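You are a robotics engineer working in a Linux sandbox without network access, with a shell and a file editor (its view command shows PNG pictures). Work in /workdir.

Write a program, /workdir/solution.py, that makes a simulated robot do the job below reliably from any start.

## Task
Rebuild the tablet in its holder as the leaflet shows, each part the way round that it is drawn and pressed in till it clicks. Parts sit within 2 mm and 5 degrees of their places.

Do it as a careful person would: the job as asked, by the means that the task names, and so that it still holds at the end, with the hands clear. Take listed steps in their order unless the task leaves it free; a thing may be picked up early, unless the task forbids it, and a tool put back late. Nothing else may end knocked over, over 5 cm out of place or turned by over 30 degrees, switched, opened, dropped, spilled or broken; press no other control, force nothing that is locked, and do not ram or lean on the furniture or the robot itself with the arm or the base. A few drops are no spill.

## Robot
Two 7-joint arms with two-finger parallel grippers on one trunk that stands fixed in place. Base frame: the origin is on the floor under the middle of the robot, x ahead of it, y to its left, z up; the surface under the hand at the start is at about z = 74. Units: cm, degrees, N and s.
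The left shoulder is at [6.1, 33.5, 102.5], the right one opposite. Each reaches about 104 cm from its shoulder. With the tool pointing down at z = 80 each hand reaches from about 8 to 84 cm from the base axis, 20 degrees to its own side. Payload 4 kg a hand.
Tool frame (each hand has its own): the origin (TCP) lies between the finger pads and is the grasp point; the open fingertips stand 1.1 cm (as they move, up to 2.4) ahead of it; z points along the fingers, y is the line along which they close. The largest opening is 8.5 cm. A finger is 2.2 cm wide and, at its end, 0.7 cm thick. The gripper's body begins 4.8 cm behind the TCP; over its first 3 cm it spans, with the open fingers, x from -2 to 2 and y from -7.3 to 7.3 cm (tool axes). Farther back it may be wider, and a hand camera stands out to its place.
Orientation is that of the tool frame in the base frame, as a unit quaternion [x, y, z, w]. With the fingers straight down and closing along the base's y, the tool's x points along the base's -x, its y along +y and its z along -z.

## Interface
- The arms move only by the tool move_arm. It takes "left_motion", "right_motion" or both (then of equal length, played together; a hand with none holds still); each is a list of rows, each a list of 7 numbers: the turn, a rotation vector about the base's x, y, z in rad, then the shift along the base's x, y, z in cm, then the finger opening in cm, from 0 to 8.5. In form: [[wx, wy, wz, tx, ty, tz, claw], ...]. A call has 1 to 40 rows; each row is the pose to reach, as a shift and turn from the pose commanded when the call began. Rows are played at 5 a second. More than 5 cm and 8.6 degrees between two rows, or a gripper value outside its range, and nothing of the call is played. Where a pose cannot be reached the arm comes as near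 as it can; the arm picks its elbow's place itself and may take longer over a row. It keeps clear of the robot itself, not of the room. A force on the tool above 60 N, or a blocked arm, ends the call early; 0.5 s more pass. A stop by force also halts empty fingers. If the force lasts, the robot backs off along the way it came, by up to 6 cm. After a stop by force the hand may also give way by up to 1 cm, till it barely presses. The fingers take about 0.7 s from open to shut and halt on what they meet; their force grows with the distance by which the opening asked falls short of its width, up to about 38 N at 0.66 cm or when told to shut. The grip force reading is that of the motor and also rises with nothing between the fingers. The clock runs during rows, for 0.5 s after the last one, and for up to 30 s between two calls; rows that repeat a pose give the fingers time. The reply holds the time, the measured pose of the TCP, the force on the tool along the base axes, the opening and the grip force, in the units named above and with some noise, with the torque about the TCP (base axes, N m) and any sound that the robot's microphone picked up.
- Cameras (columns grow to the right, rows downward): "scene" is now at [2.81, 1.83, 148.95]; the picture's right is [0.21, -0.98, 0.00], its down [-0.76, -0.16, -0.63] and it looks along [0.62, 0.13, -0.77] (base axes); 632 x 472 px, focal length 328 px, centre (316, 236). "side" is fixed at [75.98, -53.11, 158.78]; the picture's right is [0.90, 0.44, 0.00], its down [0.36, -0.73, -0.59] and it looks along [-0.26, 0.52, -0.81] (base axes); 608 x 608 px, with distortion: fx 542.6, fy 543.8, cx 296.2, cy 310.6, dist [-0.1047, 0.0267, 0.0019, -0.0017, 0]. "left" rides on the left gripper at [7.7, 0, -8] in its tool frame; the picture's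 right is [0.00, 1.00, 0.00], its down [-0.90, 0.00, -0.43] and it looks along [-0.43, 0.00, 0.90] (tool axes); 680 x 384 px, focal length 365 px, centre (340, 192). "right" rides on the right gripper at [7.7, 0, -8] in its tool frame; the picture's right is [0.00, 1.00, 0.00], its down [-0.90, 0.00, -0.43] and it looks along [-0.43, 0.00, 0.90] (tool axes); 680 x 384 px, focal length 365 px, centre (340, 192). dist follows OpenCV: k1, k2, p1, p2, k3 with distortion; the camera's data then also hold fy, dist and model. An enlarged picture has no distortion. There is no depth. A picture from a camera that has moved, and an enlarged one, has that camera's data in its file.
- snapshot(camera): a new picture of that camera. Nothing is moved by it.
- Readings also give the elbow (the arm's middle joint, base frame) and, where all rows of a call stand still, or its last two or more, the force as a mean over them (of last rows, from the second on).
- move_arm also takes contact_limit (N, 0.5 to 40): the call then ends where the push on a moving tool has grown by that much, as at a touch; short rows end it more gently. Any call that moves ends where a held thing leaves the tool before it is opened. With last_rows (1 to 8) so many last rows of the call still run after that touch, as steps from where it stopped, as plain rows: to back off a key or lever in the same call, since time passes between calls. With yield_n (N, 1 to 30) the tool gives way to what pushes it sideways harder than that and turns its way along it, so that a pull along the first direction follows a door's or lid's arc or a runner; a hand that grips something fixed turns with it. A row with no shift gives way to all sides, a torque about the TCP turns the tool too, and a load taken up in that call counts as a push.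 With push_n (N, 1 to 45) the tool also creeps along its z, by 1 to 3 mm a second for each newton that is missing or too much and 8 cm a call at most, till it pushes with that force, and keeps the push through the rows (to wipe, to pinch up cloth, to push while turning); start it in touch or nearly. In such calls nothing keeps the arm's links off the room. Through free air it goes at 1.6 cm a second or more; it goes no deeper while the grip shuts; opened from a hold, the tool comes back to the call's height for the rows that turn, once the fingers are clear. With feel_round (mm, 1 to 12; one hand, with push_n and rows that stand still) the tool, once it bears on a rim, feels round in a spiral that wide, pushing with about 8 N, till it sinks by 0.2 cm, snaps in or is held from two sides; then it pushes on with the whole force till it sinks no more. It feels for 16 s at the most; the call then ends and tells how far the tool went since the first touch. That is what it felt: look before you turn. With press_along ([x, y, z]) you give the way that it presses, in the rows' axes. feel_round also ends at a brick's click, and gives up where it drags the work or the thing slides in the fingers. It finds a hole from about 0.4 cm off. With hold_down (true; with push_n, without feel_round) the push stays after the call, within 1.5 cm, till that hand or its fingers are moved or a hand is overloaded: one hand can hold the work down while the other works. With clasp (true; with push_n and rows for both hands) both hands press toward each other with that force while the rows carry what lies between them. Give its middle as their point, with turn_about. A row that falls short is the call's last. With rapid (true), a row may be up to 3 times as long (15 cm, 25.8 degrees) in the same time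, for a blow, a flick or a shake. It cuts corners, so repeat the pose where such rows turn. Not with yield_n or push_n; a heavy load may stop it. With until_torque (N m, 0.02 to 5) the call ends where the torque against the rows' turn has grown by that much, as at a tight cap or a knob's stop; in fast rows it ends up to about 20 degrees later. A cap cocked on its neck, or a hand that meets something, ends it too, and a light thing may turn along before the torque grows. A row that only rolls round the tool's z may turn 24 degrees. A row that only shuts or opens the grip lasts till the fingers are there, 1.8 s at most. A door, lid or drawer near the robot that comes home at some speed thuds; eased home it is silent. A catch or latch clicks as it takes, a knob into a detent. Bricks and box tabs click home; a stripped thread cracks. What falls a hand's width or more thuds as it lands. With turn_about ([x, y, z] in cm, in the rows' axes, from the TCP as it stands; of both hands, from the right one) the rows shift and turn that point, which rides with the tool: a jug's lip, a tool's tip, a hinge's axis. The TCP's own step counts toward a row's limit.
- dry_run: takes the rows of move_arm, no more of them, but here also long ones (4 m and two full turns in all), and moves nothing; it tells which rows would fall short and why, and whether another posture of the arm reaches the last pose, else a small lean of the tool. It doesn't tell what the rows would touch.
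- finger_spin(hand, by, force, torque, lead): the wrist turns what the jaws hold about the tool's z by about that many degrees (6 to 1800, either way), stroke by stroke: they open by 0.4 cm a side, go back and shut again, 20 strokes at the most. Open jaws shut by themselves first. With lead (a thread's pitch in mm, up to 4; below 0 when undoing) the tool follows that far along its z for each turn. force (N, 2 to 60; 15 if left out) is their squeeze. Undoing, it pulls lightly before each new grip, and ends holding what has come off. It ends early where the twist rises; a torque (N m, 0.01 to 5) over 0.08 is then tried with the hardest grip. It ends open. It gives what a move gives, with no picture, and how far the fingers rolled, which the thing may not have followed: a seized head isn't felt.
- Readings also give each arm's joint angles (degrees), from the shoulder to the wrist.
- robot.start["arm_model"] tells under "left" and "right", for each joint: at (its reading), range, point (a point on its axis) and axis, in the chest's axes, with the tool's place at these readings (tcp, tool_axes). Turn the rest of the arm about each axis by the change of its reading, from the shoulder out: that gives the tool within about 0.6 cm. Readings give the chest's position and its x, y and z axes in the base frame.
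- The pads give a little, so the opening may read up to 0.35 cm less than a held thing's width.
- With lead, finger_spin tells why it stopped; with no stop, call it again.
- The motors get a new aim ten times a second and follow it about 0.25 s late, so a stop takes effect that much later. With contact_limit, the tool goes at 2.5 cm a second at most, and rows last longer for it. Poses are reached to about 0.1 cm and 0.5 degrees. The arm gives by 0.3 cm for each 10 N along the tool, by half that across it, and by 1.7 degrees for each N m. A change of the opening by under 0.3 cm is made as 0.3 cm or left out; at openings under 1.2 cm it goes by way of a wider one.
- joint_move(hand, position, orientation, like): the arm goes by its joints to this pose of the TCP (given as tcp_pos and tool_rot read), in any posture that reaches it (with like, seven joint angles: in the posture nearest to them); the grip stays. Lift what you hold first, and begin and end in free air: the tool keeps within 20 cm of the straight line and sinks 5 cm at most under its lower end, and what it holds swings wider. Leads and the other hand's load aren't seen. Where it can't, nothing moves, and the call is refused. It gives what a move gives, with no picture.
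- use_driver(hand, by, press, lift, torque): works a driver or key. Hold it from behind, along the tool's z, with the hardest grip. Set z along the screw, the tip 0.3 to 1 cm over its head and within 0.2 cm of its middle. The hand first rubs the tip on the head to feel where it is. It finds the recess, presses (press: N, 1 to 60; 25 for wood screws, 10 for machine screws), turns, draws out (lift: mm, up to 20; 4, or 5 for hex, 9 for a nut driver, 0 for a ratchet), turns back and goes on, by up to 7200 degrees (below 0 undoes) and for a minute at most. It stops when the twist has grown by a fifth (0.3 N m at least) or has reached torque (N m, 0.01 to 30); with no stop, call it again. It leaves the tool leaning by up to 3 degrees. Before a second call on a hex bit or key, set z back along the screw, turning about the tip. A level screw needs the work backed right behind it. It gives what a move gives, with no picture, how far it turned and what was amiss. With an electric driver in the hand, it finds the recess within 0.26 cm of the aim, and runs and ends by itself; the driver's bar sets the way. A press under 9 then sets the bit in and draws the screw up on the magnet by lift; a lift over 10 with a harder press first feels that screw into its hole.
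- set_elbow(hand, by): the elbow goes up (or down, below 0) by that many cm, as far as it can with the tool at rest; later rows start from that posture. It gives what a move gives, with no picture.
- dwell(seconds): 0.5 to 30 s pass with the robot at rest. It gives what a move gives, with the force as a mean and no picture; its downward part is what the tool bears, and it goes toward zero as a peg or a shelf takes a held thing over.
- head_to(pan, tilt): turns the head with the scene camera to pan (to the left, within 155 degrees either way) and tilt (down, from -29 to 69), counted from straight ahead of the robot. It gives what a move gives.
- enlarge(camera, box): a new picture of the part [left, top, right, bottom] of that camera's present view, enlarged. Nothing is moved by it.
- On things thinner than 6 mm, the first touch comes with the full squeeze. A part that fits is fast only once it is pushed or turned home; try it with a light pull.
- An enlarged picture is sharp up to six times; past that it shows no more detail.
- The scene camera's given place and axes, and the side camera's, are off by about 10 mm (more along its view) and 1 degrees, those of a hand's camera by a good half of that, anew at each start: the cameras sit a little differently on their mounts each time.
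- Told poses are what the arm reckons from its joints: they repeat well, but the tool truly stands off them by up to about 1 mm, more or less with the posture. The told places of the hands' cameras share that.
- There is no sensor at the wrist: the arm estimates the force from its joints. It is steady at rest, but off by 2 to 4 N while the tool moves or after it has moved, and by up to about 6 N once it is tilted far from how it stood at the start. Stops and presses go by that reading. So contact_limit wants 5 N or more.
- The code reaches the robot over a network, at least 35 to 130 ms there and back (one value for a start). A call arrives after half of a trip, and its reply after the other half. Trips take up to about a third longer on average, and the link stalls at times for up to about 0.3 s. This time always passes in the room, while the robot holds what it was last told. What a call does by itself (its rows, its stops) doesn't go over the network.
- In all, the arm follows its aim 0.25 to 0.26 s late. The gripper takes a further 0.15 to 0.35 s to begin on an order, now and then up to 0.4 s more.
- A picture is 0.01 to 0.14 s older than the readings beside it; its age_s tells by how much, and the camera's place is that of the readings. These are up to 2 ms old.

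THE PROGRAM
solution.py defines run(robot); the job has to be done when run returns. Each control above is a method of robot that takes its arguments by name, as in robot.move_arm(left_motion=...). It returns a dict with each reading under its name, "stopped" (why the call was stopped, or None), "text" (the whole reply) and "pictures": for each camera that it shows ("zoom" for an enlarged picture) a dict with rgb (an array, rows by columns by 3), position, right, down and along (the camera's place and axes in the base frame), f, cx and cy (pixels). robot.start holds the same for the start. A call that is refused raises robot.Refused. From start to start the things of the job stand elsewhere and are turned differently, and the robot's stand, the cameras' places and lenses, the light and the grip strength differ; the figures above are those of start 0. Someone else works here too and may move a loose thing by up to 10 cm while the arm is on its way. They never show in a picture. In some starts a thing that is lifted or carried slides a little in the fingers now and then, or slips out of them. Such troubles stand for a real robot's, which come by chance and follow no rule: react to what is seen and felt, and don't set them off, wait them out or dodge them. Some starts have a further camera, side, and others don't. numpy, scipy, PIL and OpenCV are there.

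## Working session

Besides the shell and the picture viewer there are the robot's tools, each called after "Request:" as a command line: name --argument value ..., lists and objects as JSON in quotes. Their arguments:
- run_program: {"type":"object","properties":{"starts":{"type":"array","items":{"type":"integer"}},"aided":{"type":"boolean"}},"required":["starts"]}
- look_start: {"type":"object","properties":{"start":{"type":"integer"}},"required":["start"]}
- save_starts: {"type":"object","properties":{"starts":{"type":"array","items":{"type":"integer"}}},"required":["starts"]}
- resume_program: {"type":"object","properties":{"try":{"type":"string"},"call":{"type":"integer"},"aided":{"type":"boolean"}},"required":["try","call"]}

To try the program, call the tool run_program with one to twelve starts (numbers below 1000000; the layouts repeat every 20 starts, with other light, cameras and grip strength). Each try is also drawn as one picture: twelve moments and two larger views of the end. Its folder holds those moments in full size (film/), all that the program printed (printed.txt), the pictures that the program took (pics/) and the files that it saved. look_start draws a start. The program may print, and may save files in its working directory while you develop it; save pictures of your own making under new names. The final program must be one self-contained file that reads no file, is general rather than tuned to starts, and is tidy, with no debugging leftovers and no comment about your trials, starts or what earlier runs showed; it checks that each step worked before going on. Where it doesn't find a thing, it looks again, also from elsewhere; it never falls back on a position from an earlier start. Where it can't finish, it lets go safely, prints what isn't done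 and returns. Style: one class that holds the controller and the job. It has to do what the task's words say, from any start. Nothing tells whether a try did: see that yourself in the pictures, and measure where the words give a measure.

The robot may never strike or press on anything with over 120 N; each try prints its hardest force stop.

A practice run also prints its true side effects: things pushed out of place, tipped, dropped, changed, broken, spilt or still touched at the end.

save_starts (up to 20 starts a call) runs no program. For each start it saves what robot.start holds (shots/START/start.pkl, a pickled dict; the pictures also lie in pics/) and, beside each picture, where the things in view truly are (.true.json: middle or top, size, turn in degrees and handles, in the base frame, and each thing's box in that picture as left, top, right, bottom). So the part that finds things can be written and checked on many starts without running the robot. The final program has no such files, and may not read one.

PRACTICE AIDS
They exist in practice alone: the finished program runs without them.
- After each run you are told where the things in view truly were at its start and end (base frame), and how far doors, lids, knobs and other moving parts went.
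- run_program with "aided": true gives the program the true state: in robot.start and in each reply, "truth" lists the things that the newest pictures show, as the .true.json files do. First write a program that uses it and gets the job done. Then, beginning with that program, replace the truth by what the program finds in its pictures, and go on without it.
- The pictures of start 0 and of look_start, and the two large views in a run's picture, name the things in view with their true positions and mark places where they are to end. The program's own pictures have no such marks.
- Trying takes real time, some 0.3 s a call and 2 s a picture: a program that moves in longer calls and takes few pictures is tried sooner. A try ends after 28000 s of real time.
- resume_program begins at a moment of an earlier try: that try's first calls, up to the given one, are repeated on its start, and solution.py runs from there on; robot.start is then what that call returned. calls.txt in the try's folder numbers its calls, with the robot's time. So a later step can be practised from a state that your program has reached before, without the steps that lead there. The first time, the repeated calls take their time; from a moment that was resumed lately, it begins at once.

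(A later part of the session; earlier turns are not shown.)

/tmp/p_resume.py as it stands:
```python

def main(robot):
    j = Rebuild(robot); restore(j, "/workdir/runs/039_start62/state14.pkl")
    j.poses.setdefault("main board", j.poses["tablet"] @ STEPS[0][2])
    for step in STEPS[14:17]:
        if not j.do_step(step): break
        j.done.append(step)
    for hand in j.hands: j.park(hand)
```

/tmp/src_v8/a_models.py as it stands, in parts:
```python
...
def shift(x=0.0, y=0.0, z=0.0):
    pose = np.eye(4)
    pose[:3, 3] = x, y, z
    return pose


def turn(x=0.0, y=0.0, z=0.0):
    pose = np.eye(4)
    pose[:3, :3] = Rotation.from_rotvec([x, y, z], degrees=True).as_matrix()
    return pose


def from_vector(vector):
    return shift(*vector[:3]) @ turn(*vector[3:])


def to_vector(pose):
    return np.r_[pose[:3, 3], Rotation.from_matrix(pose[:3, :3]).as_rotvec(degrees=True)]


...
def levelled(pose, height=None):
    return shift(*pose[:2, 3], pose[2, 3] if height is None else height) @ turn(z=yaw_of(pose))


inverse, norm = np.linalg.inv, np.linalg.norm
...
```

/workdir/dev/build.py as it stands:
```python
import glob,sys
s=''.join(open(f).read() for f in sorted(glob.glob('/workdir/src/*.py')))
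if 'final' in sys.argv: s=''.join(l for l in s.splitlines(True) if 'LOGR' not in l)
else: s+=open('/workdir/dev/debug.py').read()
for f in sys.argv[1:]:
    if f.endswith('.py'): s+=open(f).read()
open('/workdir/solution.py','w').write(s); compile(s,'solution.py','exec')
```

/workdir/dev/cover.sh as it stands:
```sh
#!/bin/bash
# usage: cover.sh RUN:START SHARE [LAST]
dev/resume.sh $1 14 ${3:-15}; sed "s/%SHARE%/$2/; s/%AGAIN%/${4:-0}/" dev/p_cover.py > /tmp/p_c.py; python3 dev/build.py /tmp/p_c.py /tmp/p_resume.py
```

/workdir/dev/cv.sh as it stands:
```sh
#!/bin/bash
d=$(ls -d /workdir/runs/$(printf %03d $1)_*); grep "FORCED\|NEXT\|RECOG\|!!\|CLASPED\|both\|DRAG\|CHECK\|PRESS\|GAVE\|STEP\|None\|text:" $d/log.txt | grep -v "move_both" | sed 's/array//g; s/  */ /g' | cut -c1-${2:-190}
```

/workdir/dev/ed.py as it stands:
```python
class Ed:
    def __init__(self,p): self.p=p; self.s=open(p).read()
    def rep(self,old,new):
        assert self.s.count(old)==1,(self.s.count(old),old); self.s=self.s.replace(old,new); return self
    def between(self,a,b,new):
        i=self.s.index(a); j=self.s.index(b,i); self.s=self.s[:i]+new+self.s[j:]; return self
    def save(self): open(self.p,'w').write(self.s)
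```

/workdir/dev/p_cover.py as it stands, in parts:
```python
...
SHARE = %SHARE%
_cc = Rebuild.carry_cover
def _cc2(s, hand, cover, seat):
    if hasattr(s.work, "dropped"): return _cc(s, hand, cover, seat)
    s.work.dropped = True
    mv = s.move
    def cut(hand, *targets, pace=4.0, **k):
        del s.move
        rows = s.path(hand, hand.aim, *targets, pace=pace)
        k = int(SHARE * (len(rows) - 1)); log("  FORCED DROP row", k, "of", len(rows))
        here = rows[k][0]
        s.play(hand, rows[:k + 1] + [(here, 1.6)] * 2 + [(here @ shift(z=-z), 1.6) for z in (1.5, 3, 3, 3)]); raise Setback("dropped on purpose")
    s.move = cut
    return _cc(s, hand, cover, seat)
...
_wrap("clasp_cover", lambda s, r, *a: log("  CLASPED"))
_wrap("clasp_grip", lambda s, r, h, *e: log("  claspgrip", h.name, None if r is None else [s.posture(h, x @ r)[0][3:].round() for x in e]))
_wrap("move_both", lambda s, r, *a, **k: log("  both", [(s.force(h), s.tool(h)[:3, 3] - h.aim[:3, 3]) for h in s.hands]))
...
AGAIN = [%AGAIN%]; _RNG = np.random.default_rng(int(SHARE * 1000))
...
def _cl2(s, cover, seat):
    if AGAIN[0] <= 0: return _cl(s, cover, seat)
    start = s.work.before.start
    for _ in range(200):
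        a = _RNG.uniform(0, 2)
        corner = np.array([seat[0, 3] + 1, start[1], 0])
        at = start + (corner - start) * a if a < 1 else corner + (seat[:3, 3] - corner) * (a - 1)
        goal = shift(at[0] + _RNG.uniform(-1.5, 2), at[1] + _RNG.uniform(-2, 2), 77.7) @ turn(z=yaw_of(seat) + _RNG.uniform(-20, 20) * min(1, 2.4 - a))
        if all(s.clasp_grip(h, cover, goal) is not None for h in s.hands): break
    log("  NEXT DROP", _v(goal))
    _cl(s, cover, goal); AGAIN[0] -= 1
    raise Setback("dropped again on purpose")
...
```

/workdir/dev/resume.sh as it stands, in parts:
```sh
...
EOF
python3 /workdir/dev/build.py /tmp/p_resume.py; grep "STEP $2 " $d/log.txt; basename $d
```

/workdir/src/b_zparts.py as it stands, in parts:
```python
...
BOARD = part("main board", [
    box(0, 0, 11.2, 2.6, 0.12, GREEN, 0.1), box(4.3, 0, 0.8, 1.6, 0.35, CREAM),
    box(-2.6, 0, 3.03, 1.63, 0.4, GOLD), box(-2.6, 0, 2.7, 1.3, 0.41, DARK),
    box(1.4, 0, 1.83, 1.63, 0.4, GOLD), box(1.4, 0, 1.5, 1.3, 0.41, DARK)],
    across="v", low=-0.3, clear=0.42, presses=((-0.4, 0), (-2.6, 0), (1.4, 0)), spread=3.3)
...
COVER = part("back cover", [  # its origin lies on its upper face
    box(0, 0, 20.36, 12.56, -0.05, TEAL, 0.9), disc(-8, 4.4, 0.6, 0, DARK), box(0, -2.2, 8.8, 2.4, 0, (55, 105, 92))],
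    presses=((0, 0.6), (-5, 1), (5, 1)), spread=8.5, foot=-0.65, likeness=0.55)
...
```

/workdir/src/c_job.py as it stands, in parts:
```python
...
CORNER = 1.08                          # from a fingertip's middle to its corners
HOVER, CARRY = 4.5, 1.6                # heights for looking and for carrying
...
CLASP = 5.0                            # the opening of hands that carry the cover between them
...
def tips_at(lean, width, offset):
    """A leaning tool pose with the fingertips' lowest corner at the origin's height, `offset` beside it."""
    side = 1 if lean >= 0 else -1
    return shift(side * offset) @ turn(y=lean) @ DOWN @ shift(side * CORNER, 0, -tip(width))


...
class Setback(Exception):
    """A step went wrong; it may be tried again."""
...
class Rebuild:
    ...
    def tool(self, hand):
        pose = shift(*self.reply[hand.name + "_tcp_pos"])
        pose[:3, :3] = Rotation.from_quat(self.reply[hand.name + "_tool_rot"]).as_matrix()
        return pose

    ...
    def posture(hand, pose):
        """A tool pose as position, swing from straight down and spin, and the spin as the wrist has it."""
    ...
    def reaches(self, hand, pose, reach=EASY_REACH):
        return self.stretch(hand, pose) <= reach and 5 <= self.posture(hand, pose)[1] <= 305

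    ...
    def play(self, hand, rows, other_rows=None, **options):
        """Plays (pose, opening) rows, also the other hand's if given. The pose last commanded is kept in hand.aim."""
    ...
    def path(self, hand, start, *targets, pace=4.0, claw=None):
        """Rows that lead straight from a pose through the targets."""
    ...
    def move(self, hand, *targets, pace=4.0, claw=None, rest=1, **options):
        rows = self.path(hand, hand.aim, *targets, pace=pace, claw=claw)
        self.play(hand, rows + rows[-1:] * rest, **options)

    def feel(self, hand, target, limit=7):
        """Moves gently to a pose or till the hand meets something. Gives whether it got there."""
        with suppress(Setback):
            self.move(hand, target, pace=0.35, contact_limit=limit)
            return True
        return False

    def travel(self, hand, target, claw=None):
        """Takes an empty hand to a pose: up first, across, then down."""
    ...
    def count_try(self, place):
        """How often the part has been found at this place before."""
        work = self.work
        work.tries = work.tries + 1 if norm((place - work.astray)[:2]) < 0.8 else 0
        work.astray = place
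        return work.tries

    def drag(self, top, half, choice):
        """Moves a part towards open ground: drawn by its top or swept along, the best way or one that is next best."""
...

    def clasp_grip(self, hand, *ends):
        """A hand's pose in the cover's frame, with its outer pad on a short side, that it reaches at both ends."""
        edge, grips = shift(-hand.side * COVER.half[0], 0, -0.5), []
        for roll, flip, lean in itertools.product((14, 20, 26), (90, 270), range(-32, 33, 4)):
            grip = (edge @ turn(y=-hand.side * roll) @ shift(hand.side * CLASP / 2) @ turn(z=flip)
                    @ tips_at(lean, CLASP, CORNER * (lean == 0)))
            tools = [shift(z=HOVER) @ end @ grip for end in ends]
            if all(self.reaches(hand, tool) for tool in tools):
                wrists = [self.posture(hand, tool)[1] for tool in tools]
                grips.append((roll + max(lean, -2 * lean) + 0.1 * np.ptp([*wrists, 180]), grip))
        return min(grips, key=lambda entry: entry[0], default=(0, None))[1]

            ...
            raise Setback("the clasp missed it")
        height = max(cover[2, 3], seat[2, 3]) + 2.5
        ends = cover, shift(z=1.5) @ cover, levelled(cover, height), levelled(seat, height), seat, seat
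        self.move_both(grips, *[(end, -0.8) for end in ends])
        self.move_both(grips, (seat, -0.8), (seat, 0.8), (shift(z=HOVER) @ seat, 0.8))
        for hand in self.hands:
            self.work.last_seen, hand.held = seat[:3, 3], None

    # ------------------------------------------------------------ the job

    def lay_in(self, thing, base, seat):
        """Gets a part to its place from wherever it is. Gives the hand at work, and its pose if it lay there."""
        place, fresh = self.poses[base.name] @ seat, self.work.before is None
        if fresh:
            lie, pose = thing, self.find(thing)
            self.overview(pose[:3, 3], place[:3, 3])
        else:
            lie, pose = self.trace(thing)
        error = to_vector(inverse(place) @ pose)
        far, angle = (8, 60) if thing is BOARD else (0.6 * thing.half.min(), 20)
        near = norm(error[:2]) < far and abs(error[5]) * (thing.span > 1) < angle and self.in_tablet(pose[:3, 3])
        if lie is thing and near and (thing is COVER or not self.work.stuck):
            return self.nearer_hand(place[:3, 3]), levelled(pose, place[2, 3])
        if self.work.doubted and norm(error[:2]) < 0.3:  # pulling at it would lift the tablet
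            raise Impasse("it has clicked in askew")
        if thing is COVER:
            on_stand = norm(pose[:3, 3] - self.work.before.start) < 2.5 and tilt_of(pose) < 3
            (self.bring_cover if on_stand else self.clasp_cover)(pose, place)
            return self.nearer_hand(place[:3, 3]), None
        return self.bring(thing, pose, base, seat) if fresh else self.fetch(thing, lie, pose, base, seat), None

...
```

```bash
cd /workdir && cat > /tmp/e4.py <<'EOF'
import sys; sys.path.insert(0,'/workdir/dev')
from ed import Ed
e=Ed('/workdir/src/c_job.py')
e.between('    def clasp_grip(self','    # ------------------------------------------------------------ the job','''    def clasp_grip(self, hand, stations):
        """A hand's pose in the cover's frame, with its outer pad on a short side, that it reaches at all stations."""
        edge, grips = shift(-hand.side * COVER.half[0], 0, -0.42), []
        for roll, flip, lean in itertools.product((14, 20, 26), (90, 270), range(-40, 41, 4)):
            grip = (edge @ turn(y=-hand.side * roll) @ shift(hand.side * CLASP / 2) @ turn(z=flip)
                    @ tips_at(lean, CLASP, CORNER * (lean == 0)))
            tools = [shift(z=HOVER) @ station @ grip for station in stations]
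            if all(self.reaches(hand, tool) for tool in tools):
                wrists = [self.posture(hand, tool)[1] for tool in tools]
                grips.append((roll + max(lean, -2 * lean) + 0.1 * np.ptp([*wrists, 180]), grip))
        return min(grips, key=lambda entry: entry[0], default=(0, None))[1]

    def move_both(self, grips, *stations):
        """Moves the hands through stations: each a pose of the cover, and how far their pads are to be from it."""
        steps = []
        for (start, gap), (end, next_gap) in zip(stations, stations[1:]):
            way = to_vector(inverse(start) @ end)
            shares = np.linspace(0, 1, int(max(norm(way[:3]) / 2, norm(way[3:]) / 5, 4 * abs(next_gap - gap))) + 2)
            steps += [(start @ from_vector(share * way), gap + share * (next_gap - gap)) for share in shares]
        self.play(self.hands[0], *[[(pose @ shift(-hand.side * gap) @ grip, CLASP) for pose, gap in steps]
                                   for hand, grip in zip(self.hands, grips)])

    def clasp_cover(self, cover, seat):
        """Lifts the cover between both hands from wherever it has fallen, and lays it on the tablet."""
        height, seat = max(cover[2, 3], seat[2, 3]) + 2.5, shift(z=0.3) @ seat
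        route = cover, shift(z=1.5) @ cover, levelled(cover, height), levelled(seat, height), seat, seat
        grips, tries = [self.clasp_grip(hand, route) for hand in self.hands], self.count_try(cover[:3, 3])
        if tries % 3 == 2 or any(grip is None for grip in grips):
            self.drag(cover, COVER.half, tries // 3)
            raise Setback("it had to be drawn clear")
        for index, hand in enumerate(self.hands):
            beside = cover @ shift(-hand.side * 0.8) @ grips[index]
            self.travel(hand, shift(z=HOVER) @ beside, claw=CLASP)
            hand.held = inverse(grips[index])
            self.move(hand, shift(z=1.2) @ beside, pace=1.5, rest=0)
            self.feel(hand, beside)
            short = self.tool(hand)[2, 3] - beside[2, 3]
            if short > 0.4:
                raise Setback("there is no room for the fingers")
            grips[index] = shift(z=max(0, short - 0.1)) @ grips[index]
        self.move_both(grips, (cover, 0.8), (cover, -0.8))
        if min(hand.side * (hand.aim - self.tool(hand))[:3, 3] @ cover[:3, 0] for hand in self.hands) < 0.25:
            raise Setback("the clasp missed it")
        self.move_both(grips, *[(station, -0.8) for station in route])
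        self.move_both(grips, (seat, -0.8), (seat, 0.8), (shift(z=HOVER) @ seat, 0.8))
        self.work.last_seen, self.work.stuck = seat[:3, 3], False
        for hand in self.hands:
            hand.held = None

''')
e.rep('''        far, angle = (8, 60) if thing is BOARD else (0.6 * thing.half.min(), 20)
''','''        far, angle = (8, 60) if thing is BOARD else (1.5, 6) if thing is COVER else (0.6 * thing.half.min(), 20)
''')
e.rep('''        if lie is thing and near and (thing is COVER or not self.work.stuck):''','''        if lie is thing and near and not self.work.stuck:''')
e.save()
e=Ed('/workdir/dev/p_cover.py')
e.rep("s.clasp_grip(h, cover, goal)","s.clasp_grip(h, [cover, levelled(cover, 80), goal])").rep("for x in e]","for x in e[0][::5]]")
e.save()
EOF
python3 /tmp/e4.py; awk 'length>120' src/*.py; dev/cover.sh 39:64 0.15 17 7
```

```text
 846.4 STEP 14 back cover call 588
039_start64
```

Request:
resume_program --try "039_start64" --call 588 --aided true

```text
start 64: the program ran to its end; ended at 1187 s after 192 calls; force stops 0; side effects: none; picture: runs/048_start64/film.png
truly, at the start (base frame, cm): main board middle [67.8, 30.0, 75.7], turned -75.0 degrees; large camera middle [50.1, -20.5, 75.8], turned -62.0 degrees; small camera middle [51.1, -33.0, 75.8], turned -62.0 degrees; card reader middle [58.8, -34.9, 75.7], turned 34.0 degrees; vibration motor middle [43.4, -31.1, 75.7], turned -57.0 degrees; headphone socket middle [45.3, -23.4, 75.8], turned -56.0 degrees; charging board middle [46.3, -35.8, 75.7], turned -57.0 degrees; antenna module middle [53.0, -25.3, 75.7], turned 31.0 degrees; loudspeaker middle [40.5, -26.3, 75.8], turned -58.0 degrees; loudspeaker middle [49.2, -40.6, 75.8], turned -56.0 degrees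; tablet battery middle [58.2, 32.3, 75.7], turned -74.0 degrees; tablet battery middle [60.7, 23.1, 75.7], turned -73.0 degrees; wide shield middle [55.9, -30.1, 75.7], turned 32.0 degrees; small shield middle [54.0, -37.8, 75.7], turned -62.0 degrees; back cover middle [77.6, -30.0, 77.0], turned -116.0 degrees; camera window middle [48.2, -28.2, 75.7], turned -61.0 degrees
truly, at the end (base frame, cm): main board middle [64.2, -2.2, 76.2], turned -90.0 degrees; large camera middle [64.4, 5.0, 76.3], turned -90.0 degrees; small camera middle [64.5, -9.0, 76.2], turned -90.0 degrees; card reader middle [61.9, 5.0, 76.2], turned -90.0 degrees; vibration motor middle [59.5, 5.0, 76.2], turned -57.0 degrees; headphone socket middle [64.5, -11.4, 76.2], turned -90.0 degrees; charging board middle [61.6, -11.2, 76.2], turned -90.0 degrees; antenna module middle [59.1, -11.0, 76.2], turned -90.0 degrees; loudspeaker middle [56.2, -11.0, 76.3], turned -90.0 degrees; loudspeaker middle [56.2, 5.0, 76.3], turned -90.0 degrees; tablet battery middle [58.5, -6.1, 76.2], turned -90.0 degrees; tablet battery middle [58.5, 0.1, 76.2], turned -90.0 degrees; wide shield middle [64.2, 0.4, 76.3], turned -90.0 degrees; small shield middle [64.2, -3.6, 76.3], turned -90.0 degrees; back cover middle [60.0, -3.0, 76.6], turned -90.0 degrees; camera window middle [64.4, 5.0, 77.0], turned -92.0 degrees
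2 lines; [] ['back cover: dropped again on purpose']
```

```bash
cd /workdir && dev/cv.sh 48 150 | grep -v " both " | head -80
```

```text
 848.4 STEP 14 back cover call 3
 885.5 FORCED DROP row 4 of 31
 888.7 !! fit_part dropped on purpose
 910.5 RECOGNISE [ 70.7 -29.43 74.48] ('UP', ([ 68.91, -29.58, 77. , 4.88, -8.14, -117.91])) truth [([68.9, -29.6, 76.7], -118.0, 8)]
 910.5 NEXT DROP [ 79.26 -28.73 77.7 -0. -0. -96.35]
 943.3 CLASPED
 943.3 !! fit_part dropped again on purpose
 973.7 RECOGNISE [ 75.29 -29.46 74.48] ('UP', ([ 79.27, -28.75, 77.53, -1.85, 0.11, -96.18])) truth [([79.3, -28.8, 77.2], -96.0, 2)]
1027.0 CHECK [-0.23 1.09 0.16 0.32] match 1.00 
1037.4 CHECK [-0.16 -0.09 0.05 0.26] match 1.00 
1046.6 CHECK [-0.1 -0.04 0.08 0.31] match 0.99 
1056.5 text: ['heard: snap']
1059.7 text: ['heard: pop']
1059.7 PRESS clicks 14 of 15
1067.8 text: ['heard: snap']
1070.8 PRESS clicks 15 of 15
1072.2 CHECK [-0.16 -0.06 0.04 0. ] match 1.00 
1072.2 STEP 15 white plate call 106
1108.7 CHECK [ 0.01 -0. 0. 0.23] match 1.00 
1117.0 text: ['heard: snap']
1120.0 PRESS clicks 16 of 16
1121.1 CHECK [-0.02 0.01 0. 0.3 ] match 1.00 
1121.1 STEP 16 camera window call 144
1155.6 CHECK [-0.04 -1.34 0. -8.88] match 1.00 
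1161.2 !! play the right arm stopped: stopped in row 15 (right hand): the force on the tool changed by as much as was asked; the commanded pose now li
1169.2 CHECK [ 0.04 -0.39 0. -1.42] match 0.84 
1175.9 text: ['heard: snap']
1179.5 CHECK [ 0.03 0.12 -0. -2.37] match 0.86 
1181.0 CHECK [-0.01 -0.04 -0. -2.21] match 0.83 
```

```bash
cd /workdir && grep -A60 "STEP 16" runs/048_start64/log.txt | grep -v "coverfit\|truth" | cut -c1-170 | head -32; python3 dev/views.py 48 3 0.7 window
```

```text
1121.1 STEP 16 camera window call 144
1125.1       ['park'] l err [-0.04 -0.03 -0.01] F [ 0.5 -2.9 -0.6] w 0.0 36.9 q [-66  17 -62 101  16  71  91]
1130.4       ['view_from_above'] r err [-0.02  0.03 -0.02] F [ 1.   0.1 -1. ] w 8.53 0.2 q [ 17  41 -13  41   8  99 -25]
1130.4 PLAN camera window ('right', 'cost 1.3', 'w', np.float64(2.0), 'post', array([   0.  ,   -0.  ,    0.  , -179.53]))
1133.3       ['approach'] r err [-0.01 -0.03  0.07] F [ 0.2 -0.4 -1.1] w 2.81 0.0 q [ -6  35 -18 108  16  40   8]
1134.5       ['measure'] r err [-0.   -0.09 -0.03] F [ 0.9 -0.4 -1.1] w 2.81 0.0 q [-12  38 -18 101  16  44  15]
1136.0       ['measure'] r err [-0.   -0.02  0.01] F [ 0.6 -0.2 -1.9] w 2.81 0.1 q [ -6  35 -18 108  16  40   8]
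1136.0   measured [ 48.15 -28.19  75.39   0.    -0.   -61.76] z-floor -0.64 match 0.97
1137.0       ['pick'] r err [-0.06 -0.03  0.  ] F [ 0.1  0.  -0.6] w 2.81 0.1 q [ -5  37 -17 109  17  36   7]
1139.3       ['feel'] r err [-0.01 -0.05  0.03] F [-0.5 -0.1 -1. ] w 2.81 0.1 q [ -4  40 -15 110  18  33   6]
1141.1       ['grasp'] r err [ 0.   -0.05  0.05] F [-0.5 -0.2 -1. ] w 2.0 17.7 q [ -4  40 -15 110  18  33   6]
1142.7       ['grasp'] r err [-0.01 -0.01 -0.01] F [ 0.3 -0.3 -1.8] w 2.0 17.9 q [ -4  38 -16 110  17  34   6]
1142.7   rise: err stayed 27 rose 215 
1142.7   slid [ 0.06 -0.05  0.   -0.   -0.   -0.  ] match 1.00 w 2.0
1144.1       ['pick'] r err [ 0.02 -0.07  0.06] F [ 0.5 -0.1 -1.1] w 2.0 18.1 q [ -5  37 -16 109  16  36   7]
1144.1   held [ 0.02 -0.03 -0.05 -0.03 -0.08 -0.  ] match 1.00 w 2.0
1148.1       ['set_down'] r err [0.01 0.01 0.07] F [-0.5 -0.3 -1. ] w 2.0 17.8 q [ 31  68  -7  35   7  78 -35]
1148.1   slid [-0.01 -0.    0.   -0.   -0.   -0.  ] match 1.00 w 2.0
1148.1   refresh r back cover [ 0.01 -0.01  0.03 -0.18] holder  match 1.00
1149.8       ['set_down'] r err [-0.03  0.   -0.  ] F [0.4 0.1 0. ] w 2.0 17.6 q [ 31  68  -7  35   7  76 -35]
1151.5       ['set_down'] r err [-0.02  0.02  0.04] F [ 0.7 -0.6  0.1] w 2.0 17.7 q [ 31  68  -7  36   7  76 -35]
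1152.9       ['release'] r err [-0.03  0.02  0.03] F [ 0.7 -0.6  0.1] w 2.32 0.0 q [ 31  68  -7  36   7  76 -35]
1154.5       ['lift'] r err [0.06 0.01 0.1 ] F [ 1.4 -0.4 -0.6] w 2.32 0.0 q [ 31  66  -7  32   6  82 -34]
1155.6       ['hover'] r err [ 0.04 -0.01  0.06] F [ 1.2 -0.6 -1.4] w 0.0 37.0 q [ 31  67  -7  31   6  83 -34]
1155.6   refresh r back cover [ 0.04 -0.01 -0.04 -0.14] holder  match 0.98
1155.6   CHECK [-0.04 -1.34  0.   -8.88] match 1.00 
1157.5       ['draw'] r err [ 0.06 -0.03  0.03] F [ 1.   0.6 -1.6] w 0.0 37.2 q [ 32  64  -6  36   5  80 -44]
1161.2   !! play the right arm stopped: stopped in row 15 (right hand): the force on the tool changed by as much as was asked; the commanded pose now lies on the row's li
1161.2       ['feel'] r err [0. 0. 0.] F [ 0.1 -0.4 -0.6] w 0.0 38.9 q [ 32  66  -6  40   5  74 -44]
1162.3       ['draw'] r err [0.05 0.05 0.25] F [-0.5 -0.7  1.1] w 0.0 38.8 q [ 32  66  -6  40   5  74 -44]
1165.0       ['draw'] r err [0.03 0.11 0.24] F [-0.7 -0.3  2.1] w 0.0 38.4 q [ 31  69  -7  34   6  77 -35]
1167.4       ['lift'] r err [ 0.04  0.03 -0.09] F [ 1.2 -0.7 -1.5] w 0.0 37.3 q [ 31  67  -7  31   6  83 -34]
```

View /workdir/dev/a.png

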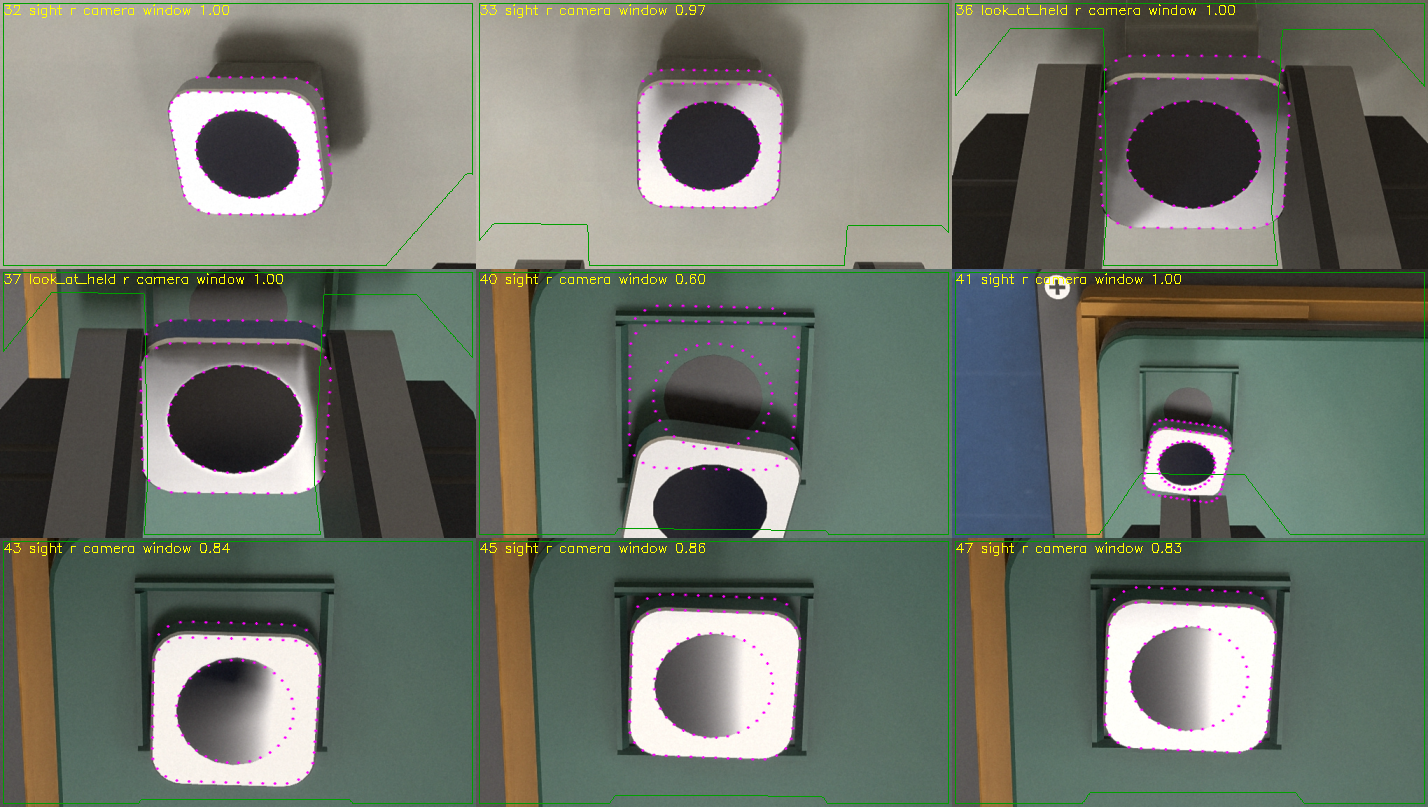

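```bash
cd /workdir && python3 - <<'EOF'
import sys; sys.path.insert(0,'/workdir/dev')
from ed import Ed
e=Ed('/workdir/dev/p_cover.py')
e.rep('''    if hasattr(s.work, "dropped"): return _cc(s, hand, cover, seat)
    s.work.dropped = True
''','''    again = hasattr(s.work, "dropped")
    if again and AGAIN[0] <= 0: return _cc(s, hand, cover, seat)
    s.work.dropped = True; share = _RNG.uniform(0.1, 1) if again else SHARE; AGAIN[0] -= again
''').rep("k = int(SHARE * (len","k = int(share * (len")
e.save()
EOF
dev/cover.sh 36:46 0.22 17 7
```

```text
 988.7 STEP 14 back cover call 714
036_start46
```

Request:
resume_program --try "036_start46" --call 714 --aided true

```text
start 46: the program ran to its end; ended at 2314 s after 620 calls; force stops 0; side effects: none; picture: runs/049_start46/film.png
truly, at the start (base frame, cm): main board middle [77.4, 39.7, 75.7], turned -81.0 degrees; large camera middle [73.0, -11.8, 75.8], turned -125.0 degrees; small camera middle [62.2, -18.2, 75.8], turned -126.0 degrees; card reader middle [63.9, -25.9, 75.7], turned -29.0 degrees; vibration motor middle [60.5, -10.5, 75.7], turned -121.0 degrees; headphone socket middle [68.2, -8.8, 75.8], turned -120.0 degrees; charging board middle [57.5, -15.2, 75.7], turned -121.0 degrees; antenna module middle [70.0, -16.5, 75.7], turned -33.0 degrees; loudspeaker middle [63.5, -5.8, 75.8], turned -122.0 degrees; loudspeaker middle [54.5, -19.9, 75.8], turned -119.0 degrees; tablet battery middle [68.2, 43.1, 75.7], turned -80.0 degrees; tablet battery middle [69.7, 33.6, 75.7], turned -80.0 degrees; wide shield middle [66.9, -21.2, 75.7], turned -32.0 degrees; small shield middle [59.2, -22.9, 75.7], turned -125.0 degrees; back cover middle [96.5, -13.6, 77.0], turned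 -114.0 degrees; camera window middle [65.2, -13.5, 75.7], turned -125.0 degrees
truly, at the end (base frame, cm): main board middle [74.2, 12.8, 76.2], turned -90.0 degrees; large camera middle [74.4, 20.0, 76.3], turned -89.0 degrees; small camera middle [74.5, 6.0, 76.2], turned -88.0 degrees; card reader middle [71.9, 20.0, 76.2], turned -88.0 degrees; vibration motor middle [69.5, 20.0, 76.2], turned -121.0 degrees; headphone socket middle [74.5, 3.6, 76.2], turned -90.0 degrees; charging board middle [71.6, 3.8, 76.2], turned -89.0 degrees; antenna module middle [69.1, 4.0, 76.2], turned -89.0 degrees; loudspeaker middle [66.2, 4.0, 76.3], turned -90.0 degrees; loudspeaker middle [66.2, 20.0, 76.3], turned -89.0 degrees; tablet battery middle [68.5, 8.9, 76.2], turned -90.0 degrees; tablet battery middle [68.5, 15.1, 76.2], turned -90.0 degrees; wide shield middle [74.2, 15.4, 76.3], turned -90.0 degrees; small shield middle [74.2, 11.4, 76.3], turned -89.0 degrees; back cover middle [79.3, -6.3, 74.6], turned -124.0 degrees; camera window middle [61.6, -11.2, 75.7], turned -116.0 degrees
23 lines; ['GAVE UP back cover'] ['GAVE UP back cover']
```

```bash
cd /workdir && dev/cv.sh 49 150 | grep -v " both " | head -90
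```

```text
 990.5 STEP 14 back cover call 3
1027.1 FORCED DROP row 7 of 36
1030.8 !! fit_part dropped on purpose
1057.2 RECOGNISE [ 87.75 -11.33 74.28] None truth [([80.9, -9.2, 74.6], -103.0, 177)]
1064.6 RECOGNISE [ 80.97 -12.45 74.28] None truth [([80.9, -9.2, 74.6], -103.0, 177)]
1070.7 claspgrip left None
1070.7 claspgrip left None
1070.7 claspgrip left None
1070.7 claspgrip left None
1070.7 claspgrip left None
1070.7 claspgrip left None
1070.7 claspgrip left None
1070.7 claspgrip left None
1070.7 claspgrip left None
1070.7 claspgrip left None
1070.7 claspgrip left None
1070.7 claspgrip left None
1070.7 claspgrip left None
1070.7 claspgrip left None
1070.7 claspgrip left None
1070.7 claspgrip left None
1070.7 claspgrip left None
1070.7 claspgrip left None
1070.7 claspgrip left None
1070.7 claspgrip left None
1070.7 claspgrip left None
1070.7 claspgrip left None
1070.7 claspgrip left None
1070.7 claspgrip left None
1070.7 claspgrip left None
1070.7 claspgrip left None
1070.7 claspgrip left None
1070.7 claspgrip left None
1070.7 claspgrip left None
1070.7 claspgrip left None
1070.7 claspgrip left None
1070.7 claspgrip left None
1070.7 claspgrip left None
1070.7 claspgrip left None
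1070.7 claspgrip left None
1070.7 claspgrip left None
1070.7 claspgrip left None
1070.7 claspgrip left None
1070.7 claspgrip left None
1070.7 claspgrip left None
1070.7 claspgrip left None
1070.7 claspgrip left None
1070.7 claspgrip left None
1070.7 claspgrip left None
1070.7 claspgrip left None
1070.7 claspgrip left None
1070.7 claspgrip left None
1070.7 claspgrip left None
1070.7 claspgrip left None
1070.7 claspgrip left None
1070.7 claspgrip left None
1070.7 claspgrip left None
1070.7 claspgrip left None
1070.7 claspgrip left None
1070.7 claspgrip left None
1070.7 claspgrip left None
1070.7 claspgrip left None
1070.7 claspgrip left None
1070.7 claspgrip left None
1070.7 claspgrip left None
1070.7 claspgrip left None
1070.7 claspgrip left None
1070.7 claspgrip left None
1070.7 claspgrip left None
1070.7 claspgrip left None
1070.7 claspgrip left None
1070.7 claspgrip left None
1070.7 claspgrip left None
1070.7 claspgrip left None
1070.7 claspgrip left None
1070.7 claspgrip left None
1070.7 claspgrip left None
1070.7 claspgrip left None
1070.7 claspgrip left None
1070.7 claspgrip left None
1070.7 claspgrip left None
1070.7 claspgrip left None
1070.7 claspgrip left None
1070.7 claspgrip left None
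1070.7 claspgrip left None
1070.7 claspgrip left None
1070.7 claspgrip left None
1070.7 claspgrip left None
1070.7 claspgrip left None
1070.7 claspgrip left None
```

```bash
cd /workdir && sed -i 's/| grep -v "move_both"/| grep -v "move_both\\|claspgrip"/' dev/cv.sh; dev/cv.sh 49 150 | grep -v " both " | sed -n 4,24p; python3 dev/views.py 49 3 0.65 0-8
```

```text
1057.2 RECOGNISE [ 87.75 -11.33 74.28] None truth [([80.9, -9.2, 74.6], -103.0, 177)]
1064.6 RECOGNISE [ 80.97 -12.45 74.28] None truth [([80.9, -9.2, 74.6], -103.0, 177)]
1070.7 NEXT DROP [ 90.24 -14.91 77.7 -0. -0. -91.78]
1085.8 DRAG [80.77 -8.87 74.98] 0
1085.8 !! fit_part it had to be drawn clear
1091.2 !! play the right arm stopped: out of reach
1091.2 text: ['right hand out of reach, approached as far as the arm can: row 1 (row 1: joint 4 at its end (1 is at the shoulder); short by 2.0 cm and
1105.6 RECOGNISE [ 87.71 -11.54 74.28] None truth [([80.9, -9.2, 74.6], -103.0, 177)]
1113.1 RECOGNISE [80.77 -8.87 74.28] None truth [([80.9, -9.2, 74.6], -103.0, 177)]
1132.6 DRAG [ 87.71 -11.54 74.28] 0
1132.6 !! fit_part it lies so that it cannot be made out
1149.9 RECOGNISE [75.42 -5.93 74.28] None truth [([79.9, -6.4, 74.6], -118.0, 177)]
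1157.5 RECOGNISE [ 94.91 -12.74 74.28] None truth [([79.9, -6.4, 74.6], -118.0, 177)]
1164.8 RECOGNISE [80.77 -8.87 74.28] None truth [([79.9, -6.4, 74.6], -118.0, 177)]
1172.2 RECOGNISE [62.99 -3.86 74.28] None truth [([79.9, -6.4, 74.6], -118.0, 177)]
1187.0 !! play the right arm stopped: stopped in row 15 (right hand): the force on the tool changed by as much as was asked; the commanded pose now li
1193.1 DRAG [75.42 -5.93 74.28] 0
1193.1 !! fit_part it lies so that it cannot be made out
1209.8 RECOGNISE [75.2 -6.39 74.28] None truth [([79.6, -6.7, 74.6], -118.0, 177)]
1217.0 RECOGNISE [ 94.93 -12.82 74.28] None truth [([79.6, -6.7, 74.6], -118.0, 177)]
1224.0 RECOGNISE [80.77 -8.87 74.28] None truth [([79.6, -6.7, 74.6], -118.0, 177)]
```

View /workdir/dev/a.png

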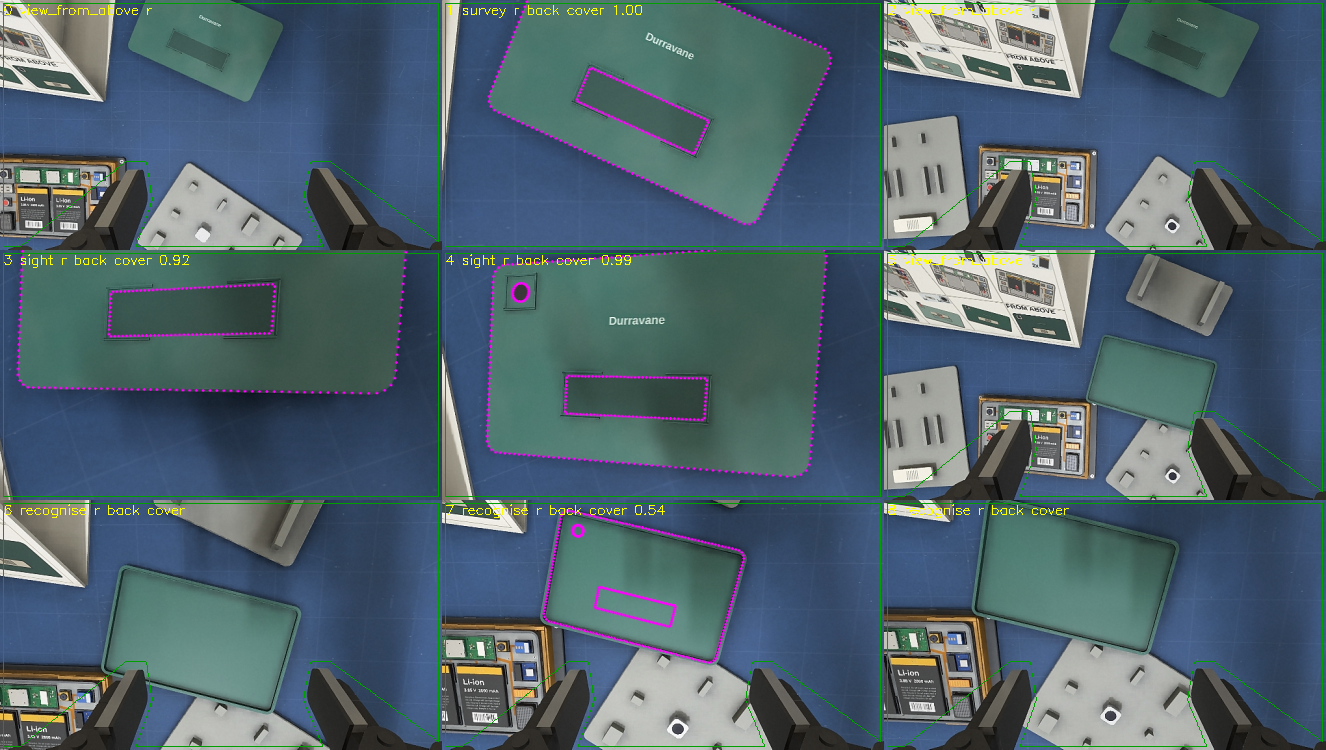

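```bash
cd /workdir && grep -A8 "FORCED DROP" runs/049_start46/log.txt | cut -c1-170; python3 - <<'EOF'
import sys; sys.path.insert(0,'/workdir/dev')
from ed import Ed
e=Ed('/workdir/dev/p_cover.py')
e.rep('''[(here, 1.6)] * 2 + [(here @ shift(z=-z), 1.6) for z in (1.5, 3, 3, 3)])''','''[(here, 3.0)] * 3 + [(shift(*-z * here[:2, 2], 0) @ here @ turn(x=0), 3.0) for z in (2, 5, 7, 7, 7)])''')
e.rep("for _ in range(200):","for _ in range(30):")
e.save()
EOF
dev/cover.sh 36:46 0.22 17 7
```

```text
1027.1   FORCED DROP row 7 of 36
1030.8       ['cut'] r err [-0.01 -0.01  0.02] F [-0.2 -0.4  1. ] w 1.6 0.2 q [ 62  74  39  84  82  34 -63]
1030.8   !! fit_part dropped on purpose
1032.2       ['release'] r err [ 0.   -0.01  0.02] F [-0.3 -0.5  1.2] w 1.88 0.3 q [ 62  74  39  84  82  34 -63]
1033.8       ['lift'] r err [ 0.05 -0.01  0.02] F [1.  0.3 1. ] w 1.88 0.1 q [ 62  68  40  86  81  34 -58]
1040.4       ['park'] r err [0.19 0.2  0.05] F [-1.1  0.2  0.2] w 1.88 0.1 q [  4  50 -67 145 101 117 -74]
1053.4       ['view_from_above'] r err [ 0.    0.04 -0.01] F [ 1.3 -0.9  1.7] w 8.52 0.1 q [ 16  53 -17  28  15  74 -24]
1053.4   changes [(646.7, [87.6, -11.2])]
1055.9       ['recognise'] r err [ 0.05  0.05 -0.05] F [ 1.5 -1.5  0.2] w 8.52 0.1 q [ 12  67 -15  23  15  74 -18]
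 988.7 STEP 14 back cover call 714
036_start46
```

Request:
resume_program --try "036_start46" --call 714 --aided true

```text
start 46: the program ran to its end; ended at 2429 s after 686 calls; force stops 0; side effects: none; picture: runs/050_start46/film.png
truly, at the start (base frame, cm): main board middle [77.4, 39.7, 75.7], turned -81.0 degrees; large camera middle [73.0, -11.8, 75.8], turned -125.0 degrees; small camera middle [62.2, -18.2, 75.8], turned -126.0 degrees; card reader middle [63.9, -25.9, 75.7], turned -29.0 degrees; vibration motor middle [60.5, -10.5, 75.7], turned -121.0 degrees; headphone socket middle [68.2, -8.8, 75.8], turned -120.0 degrees; charging board middle [57.5, -15.2, 75.7], turned -121.0 degrees; antenna module middle [70.0, -16.5, 75.7], turned -33.0 degrees; loudspeaker middle [63.5, -5.8, 75.8], turned -122.0 degrees; loudspeaker middle [54.5, -19.9, 75.8], turned -119.0 degrees; tablet battery middle [68.2, 43.1, 75.7], turned -80.0 degrees; tablet battery middle [69.7, 33.6, 75.7], turned -80.0 degrees; wide shield middle [66.9, -21.2, 75.7], turned -32.0 degrees; small shield middle [59.2, -22.9, 75.7], turned -125.0 degrees; back cover middle [96.5, -13.6, 77.0], turned -114.0 degrees; camera window middle [65.2, -13.5, 75.7], turned -125.0 degrees
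truly, at the end (base frame, cm): main board middle [74.2, 12.8, 76.2], turned -90.0 degrees; large camera middle [74.4, 20.0, 76.3], turned -89.0 degrees; card reader middle [71.9, 20.0, 76.2], turned -88.0 degrees; headphone socket middle [74.5, 3.6, 76.2], turned -90.0 degrees; charging board middle [71.6, 3.8, 76.2], turned -89.0 degrees; antenna module middle [69.1, 4.0, 76.2], turned -89.0 degrees; loudspeaker middle [66.2, 4.0, 76.3], turned -90.0 degrees; loudspeaker middle [66.2, 20.0, 76.3], turned -89.0 degrees; tablet battery middle [68.5, 8.9, 76.2], turned -90.0 degrees; tablet battery middle [68.5, 15.1, 76.2], turned -90.0 degrees; wide shield middle [74.2, 15.4, 76.3], turned -90.0 degrees; small shield middle [74.2, 11.4, 76.3], turned -89.0 degrees; back cover middle [66.1, -14.6, 76.1], turned -113.0 degrees; camera window middle [63.9, -11.9, 74.8], turned 67.0 degrees; stand plate middle [60.6, 37.1, 75.7], turned -80.0 degrees; parts board middle [69.3, 38.4, 74.7], turned -81.0 degrees
23 lines; ['GAVE UP back cover'] ['GAVE UP back cover']
```

```bash
cd /workdir && dev/cv.sh 50 150 | grep -v " both " | head -80
```

```text
 990.5 STEP 14 back cover call 3
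1026.3 FORCED DROP row 7 of 36
1030.7 !! fit_part dropped on purpose
1056.8 RECOGNISE [ 68.49 -10.63 74.28] None truth [([66.0, -15.1, 76.1], -114.0, 177)]
1065.1 RECOGNISE [ 94.84 -12.64 74.28] None truth [([66.0, -15.1, 76.1], -114.0, 177)]
1072.2 RECOGNISE [ 77.42 -10.91 74.28] None truth [([66.0, -15.1, 76.1], -114.0, 177)]
1085.2 !! play the right arm stopped: stopped in row 12 (right hand): the force on the tool changed by as much as was asked; the commanded pose now li
1091.3 DRAG [ 68.49 -10.63 74.28] 0
1091.3 !! fit_part it lies so that it cannot be made out
1109.1 RECOGNISE [ 68.53 -10.62 74.28] None truth [([65.8, -15.1, 76.1], -114.0, 179)]
1117.3 RECOGNISE [ 94.75 -12.63 74.28] None truth [([65.8, -15.1, 76.1], -114.0, 179)]
1124.0 RECOGNISE [ 77.42 -10.91 74.28] None truth [([65.8, -15.1, 76.1], -114.0, 179)]
1136.8 !! play the right arm stopped: stopped in row 12 (right hand): the force on the tool changed by as much as was asked; the commanded pose now li
1142.7 DRAG [ 68.53 -10.62 74.28] 1
1142.7 !! fit_part it lies so that it cannot be made out
1159.8 RECOGNISE [ 68.47 -10.52 74.28] None truth [([65.9, -15.0, 76.1], -114.0, 179)]
1168.2 RECOGNISE [ 94.89 -12.67 74.28] None truth [([65.9, -15.0, 76.1], -114.0, 179)]
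1175.4 RECOGNISE [ 77.42 -10.91 74.28] None truth [([65.9, -15.0, 76.1], -114.0, 179)]
1188.0 !! play the right arm stopped: stopped in row 12 (right hand): the force on the tool changed by as much as was asked; the commanded pose now li
1194.1 DRAG [ 68.47 -10.52 74.28] 2
1194.1 !! fit_part it lies so that it cannot be made out
1210.6 RECOGNISE [ 68.58 -10.46 74.28] None truth [([66.0, -14.9, 76.1], -114.0, 178)]
1219.2 RECOGNISE [ 95. -12.79 74.28] None truth [([66.0, -14.9, 76.1], -114.0, 178)]
1226.5 RECOGNISE [ 77.42 -10.91 74.28] None truth [([66.0, -14.9, 76.1], -114.0, 178)]
1239.2 !! play the right arm stopped: stopped in row 12 (right hand): the force on the tool changed by as much as was asked; the commanded pose now li
1245.3 DRAG [ 68.58 -10.46 74.28] 3
1245.3 !! fit_part it lies so that it cannot be made out
1263.2 RECOGNISE [ 68.62 -10.4 74.28] None truth [([66.1, -14.9, 76.1], -114.0, 178)]
1271.6 RECOGNISE [ 94.83 -12.66 74.28] None truth [([66.1, -14.9, 76.1], -114.0, 178)]
1279.1 RECOGNISE [ 77.42 -10.91 74.28] None truth [([66.1, -14.9, 76.1], -114.0, 178)]
1291.9 !! play the right arm stopped: stopped in row 12 (right hand): the force on the tool changed by as much as was asked; the commanded pose now li
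1298.2 DRAG [ 68.62 -10.4 74.28] 4
1298.2 !! fit_part it lies so that it cannot be made out
1315.3 RECOGNISE [ 68.57 -10.43 74.28] None truth [([66.0, -14.9, 76.1], -114.0, 178)]
1324.9 RECOGNISE [ 94.75 -12.64 74.28] None truth [([66.0, -14.9, 76.1], -114.0, 178)]
1333.2 RECOGNISE [ 77.42 -10.91 74.28] None truth [([66.0, -14.9, 76.1], -114.0, 178)]
1343.0 NEXT DROP [ 69.24 7.94 77.7 0. 0. -78.7 ]
1367.1 !! fit_part the clasp missed it
1390.6 RECOGNISE [ 68.57 -10.39 74.28] None truth [([66.0, -14.9, 76.1], -114.0, 178)]
1397.7 RECOGNISE [ 66.37 -14.68 74.28] None truth [([66.0, -14.9, 76.1], -114.0, 178)]
1405.7 RECOGNISE [ 94.85 -12.65 74.28] None truth [([66.0, -14.9, 76.1], -114.0, 178)]
1419.4 !! play the right arm stopped: stopped in row 12 (right hand): the force on the tool changed by as much as was asked; the commanded pose now li
1425.5 DRAG [ 68.57 -10.39 74.28] 0
1425.5 !! fit_part it lies so that it cannot be made out
1441.8 RECOGNISE [ 68.59 -10.44 74.28] None truth [([66.0, -14.9, 76.1], -114.0, 179)]
1449.0 RECOGNISE [ 66.37 -14.68 74.28] None truth [([66.0, -14.9, 76.1], -114.0, 179)]
1457.5 RECOGNISE [ 94.8 -12.67 74.28] None truth [([66.0, -14.9, 76.1], -114.0, 179)]
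1471.3 !! play the right arm stopped: stopped in row 12 (right hand): the force on the tool changed by as much as was asked; the commanded pose now li
1477.5 DRAG [ 68.59 -10.44 74.28] 1
1477.5 !! fit_part it lies so that it cannot be made out
1493.7 RECOGNISE [ 68.58 -10.39 74.28] None truth [([66.0, -14.8, 76.1], -114.0, 178)]
1501.1 RECOGNISE [ 66.37 -14.68 74.28] None truth [([66.0, -14.8, 76.1], -114.0, 178)]
1509.7 RECOGNISE [ 95.02 -12.67 74.28] None truth [([66.0, -14.8, 76.1], -114.0, 178)]
1525.0 !! play the right arm stopped: stopped in row 12 (right hand): the force on the tool changed by as much as was asked; the commanded pose now li
1531.1 DRAG [ 68.58 -10.39 74.28] 2
1531.1 !! fit_part it lies so that it cannot be made out
1547.1 RECOGNISE [68.61 -9.66 74.28] None truth [([66.1, -14.8, 76.1], -114.0, 178)]
1554.7 RECOGNISE [ 66.37 -14.68 74.28] None truth [([66.1, -14.8, 76.1], -114.0, 178)]
1563.1 RECOGNISE [ 94.87 -12.7 74.28] None truth [([66.1, -14.8, 76.1], -114.0, 178)]
1576.7 !! play the right arm stopped: stopped in row 12 (right hand): the force on the tool changed by as much as was asked; the commanded pose now li
1582.7 DRAG [68.61 -9.66 74.28] 3
1582.7 !! fit_part it lies so that it cannot be made out
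1598.9 RECOGNISE [ 68.61 -10.41 74.28] None truth [([66.1, -14.8, 76.1], -114.0, 178)]
1606.2 RECOGNISE [ 66.37 -14.68 74.28] None truth [([66.1, -14.8, 76.1], -114.0, 178)]
1615.2 RECOGNISE [ 95. -12.64 74.28] None truth [([66.1, -14.8, 76.1], -114.0, 178)]
1630.2 !! play the right arm stopped: stopped in row 12 (right hand): the force on the tool changed by as much as was asked; the commanded pose now li
1636.3 DRAG [ 68.61 -10.41 74.28] 4
1636.3 !! fit_part it lies so that it cannot be made out
1653.1 RECOGNISE [ 68.58 -10.36 74.28] None truth [([66.1, -14.8, 76.1], -114.0, 178)]
1660.8 RECOGNISE [ 66.37 -14.68 74.28] None truth [([66.1, -14.8, 76.1], -114.0, 178)]
1669.1 RECOGNISE [ 94.78 -12.72 74.28] None truth [([66.1, -14.8, 76.1], -114.0, 178)]
1701.7 NEXT DROP [ 69.49 -7.88 77.7 0. 0. -82.28]
1715.3 DRAG [87.2 42.69 77.25] 0
1715.3 !! fit_part it had to be drawn clear
1739.2 RECOGNISE [87.2 42.69 74.28] None truth [([66.1, -14.8, 76.1], -114.0, 178)]
1754.2 RECOGNISE [ 94.91 -12.66 74.28] None truth [([66.1, -14.8, 76.1], -114.0, 178)]
1762.6 RECOGNISE [ 68.65 -10.37 74.28] None truth [([66.1, -14.8, 76.1], -114.0, 178)]
1776.7 NEXT DROP [ 73.09 -13.02 77.7 0. 0. -82.37]
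1790.1 DRAG [68.44 55.13 77.24] 0
1790.1 !! fit_part it had to be drawn clear
```

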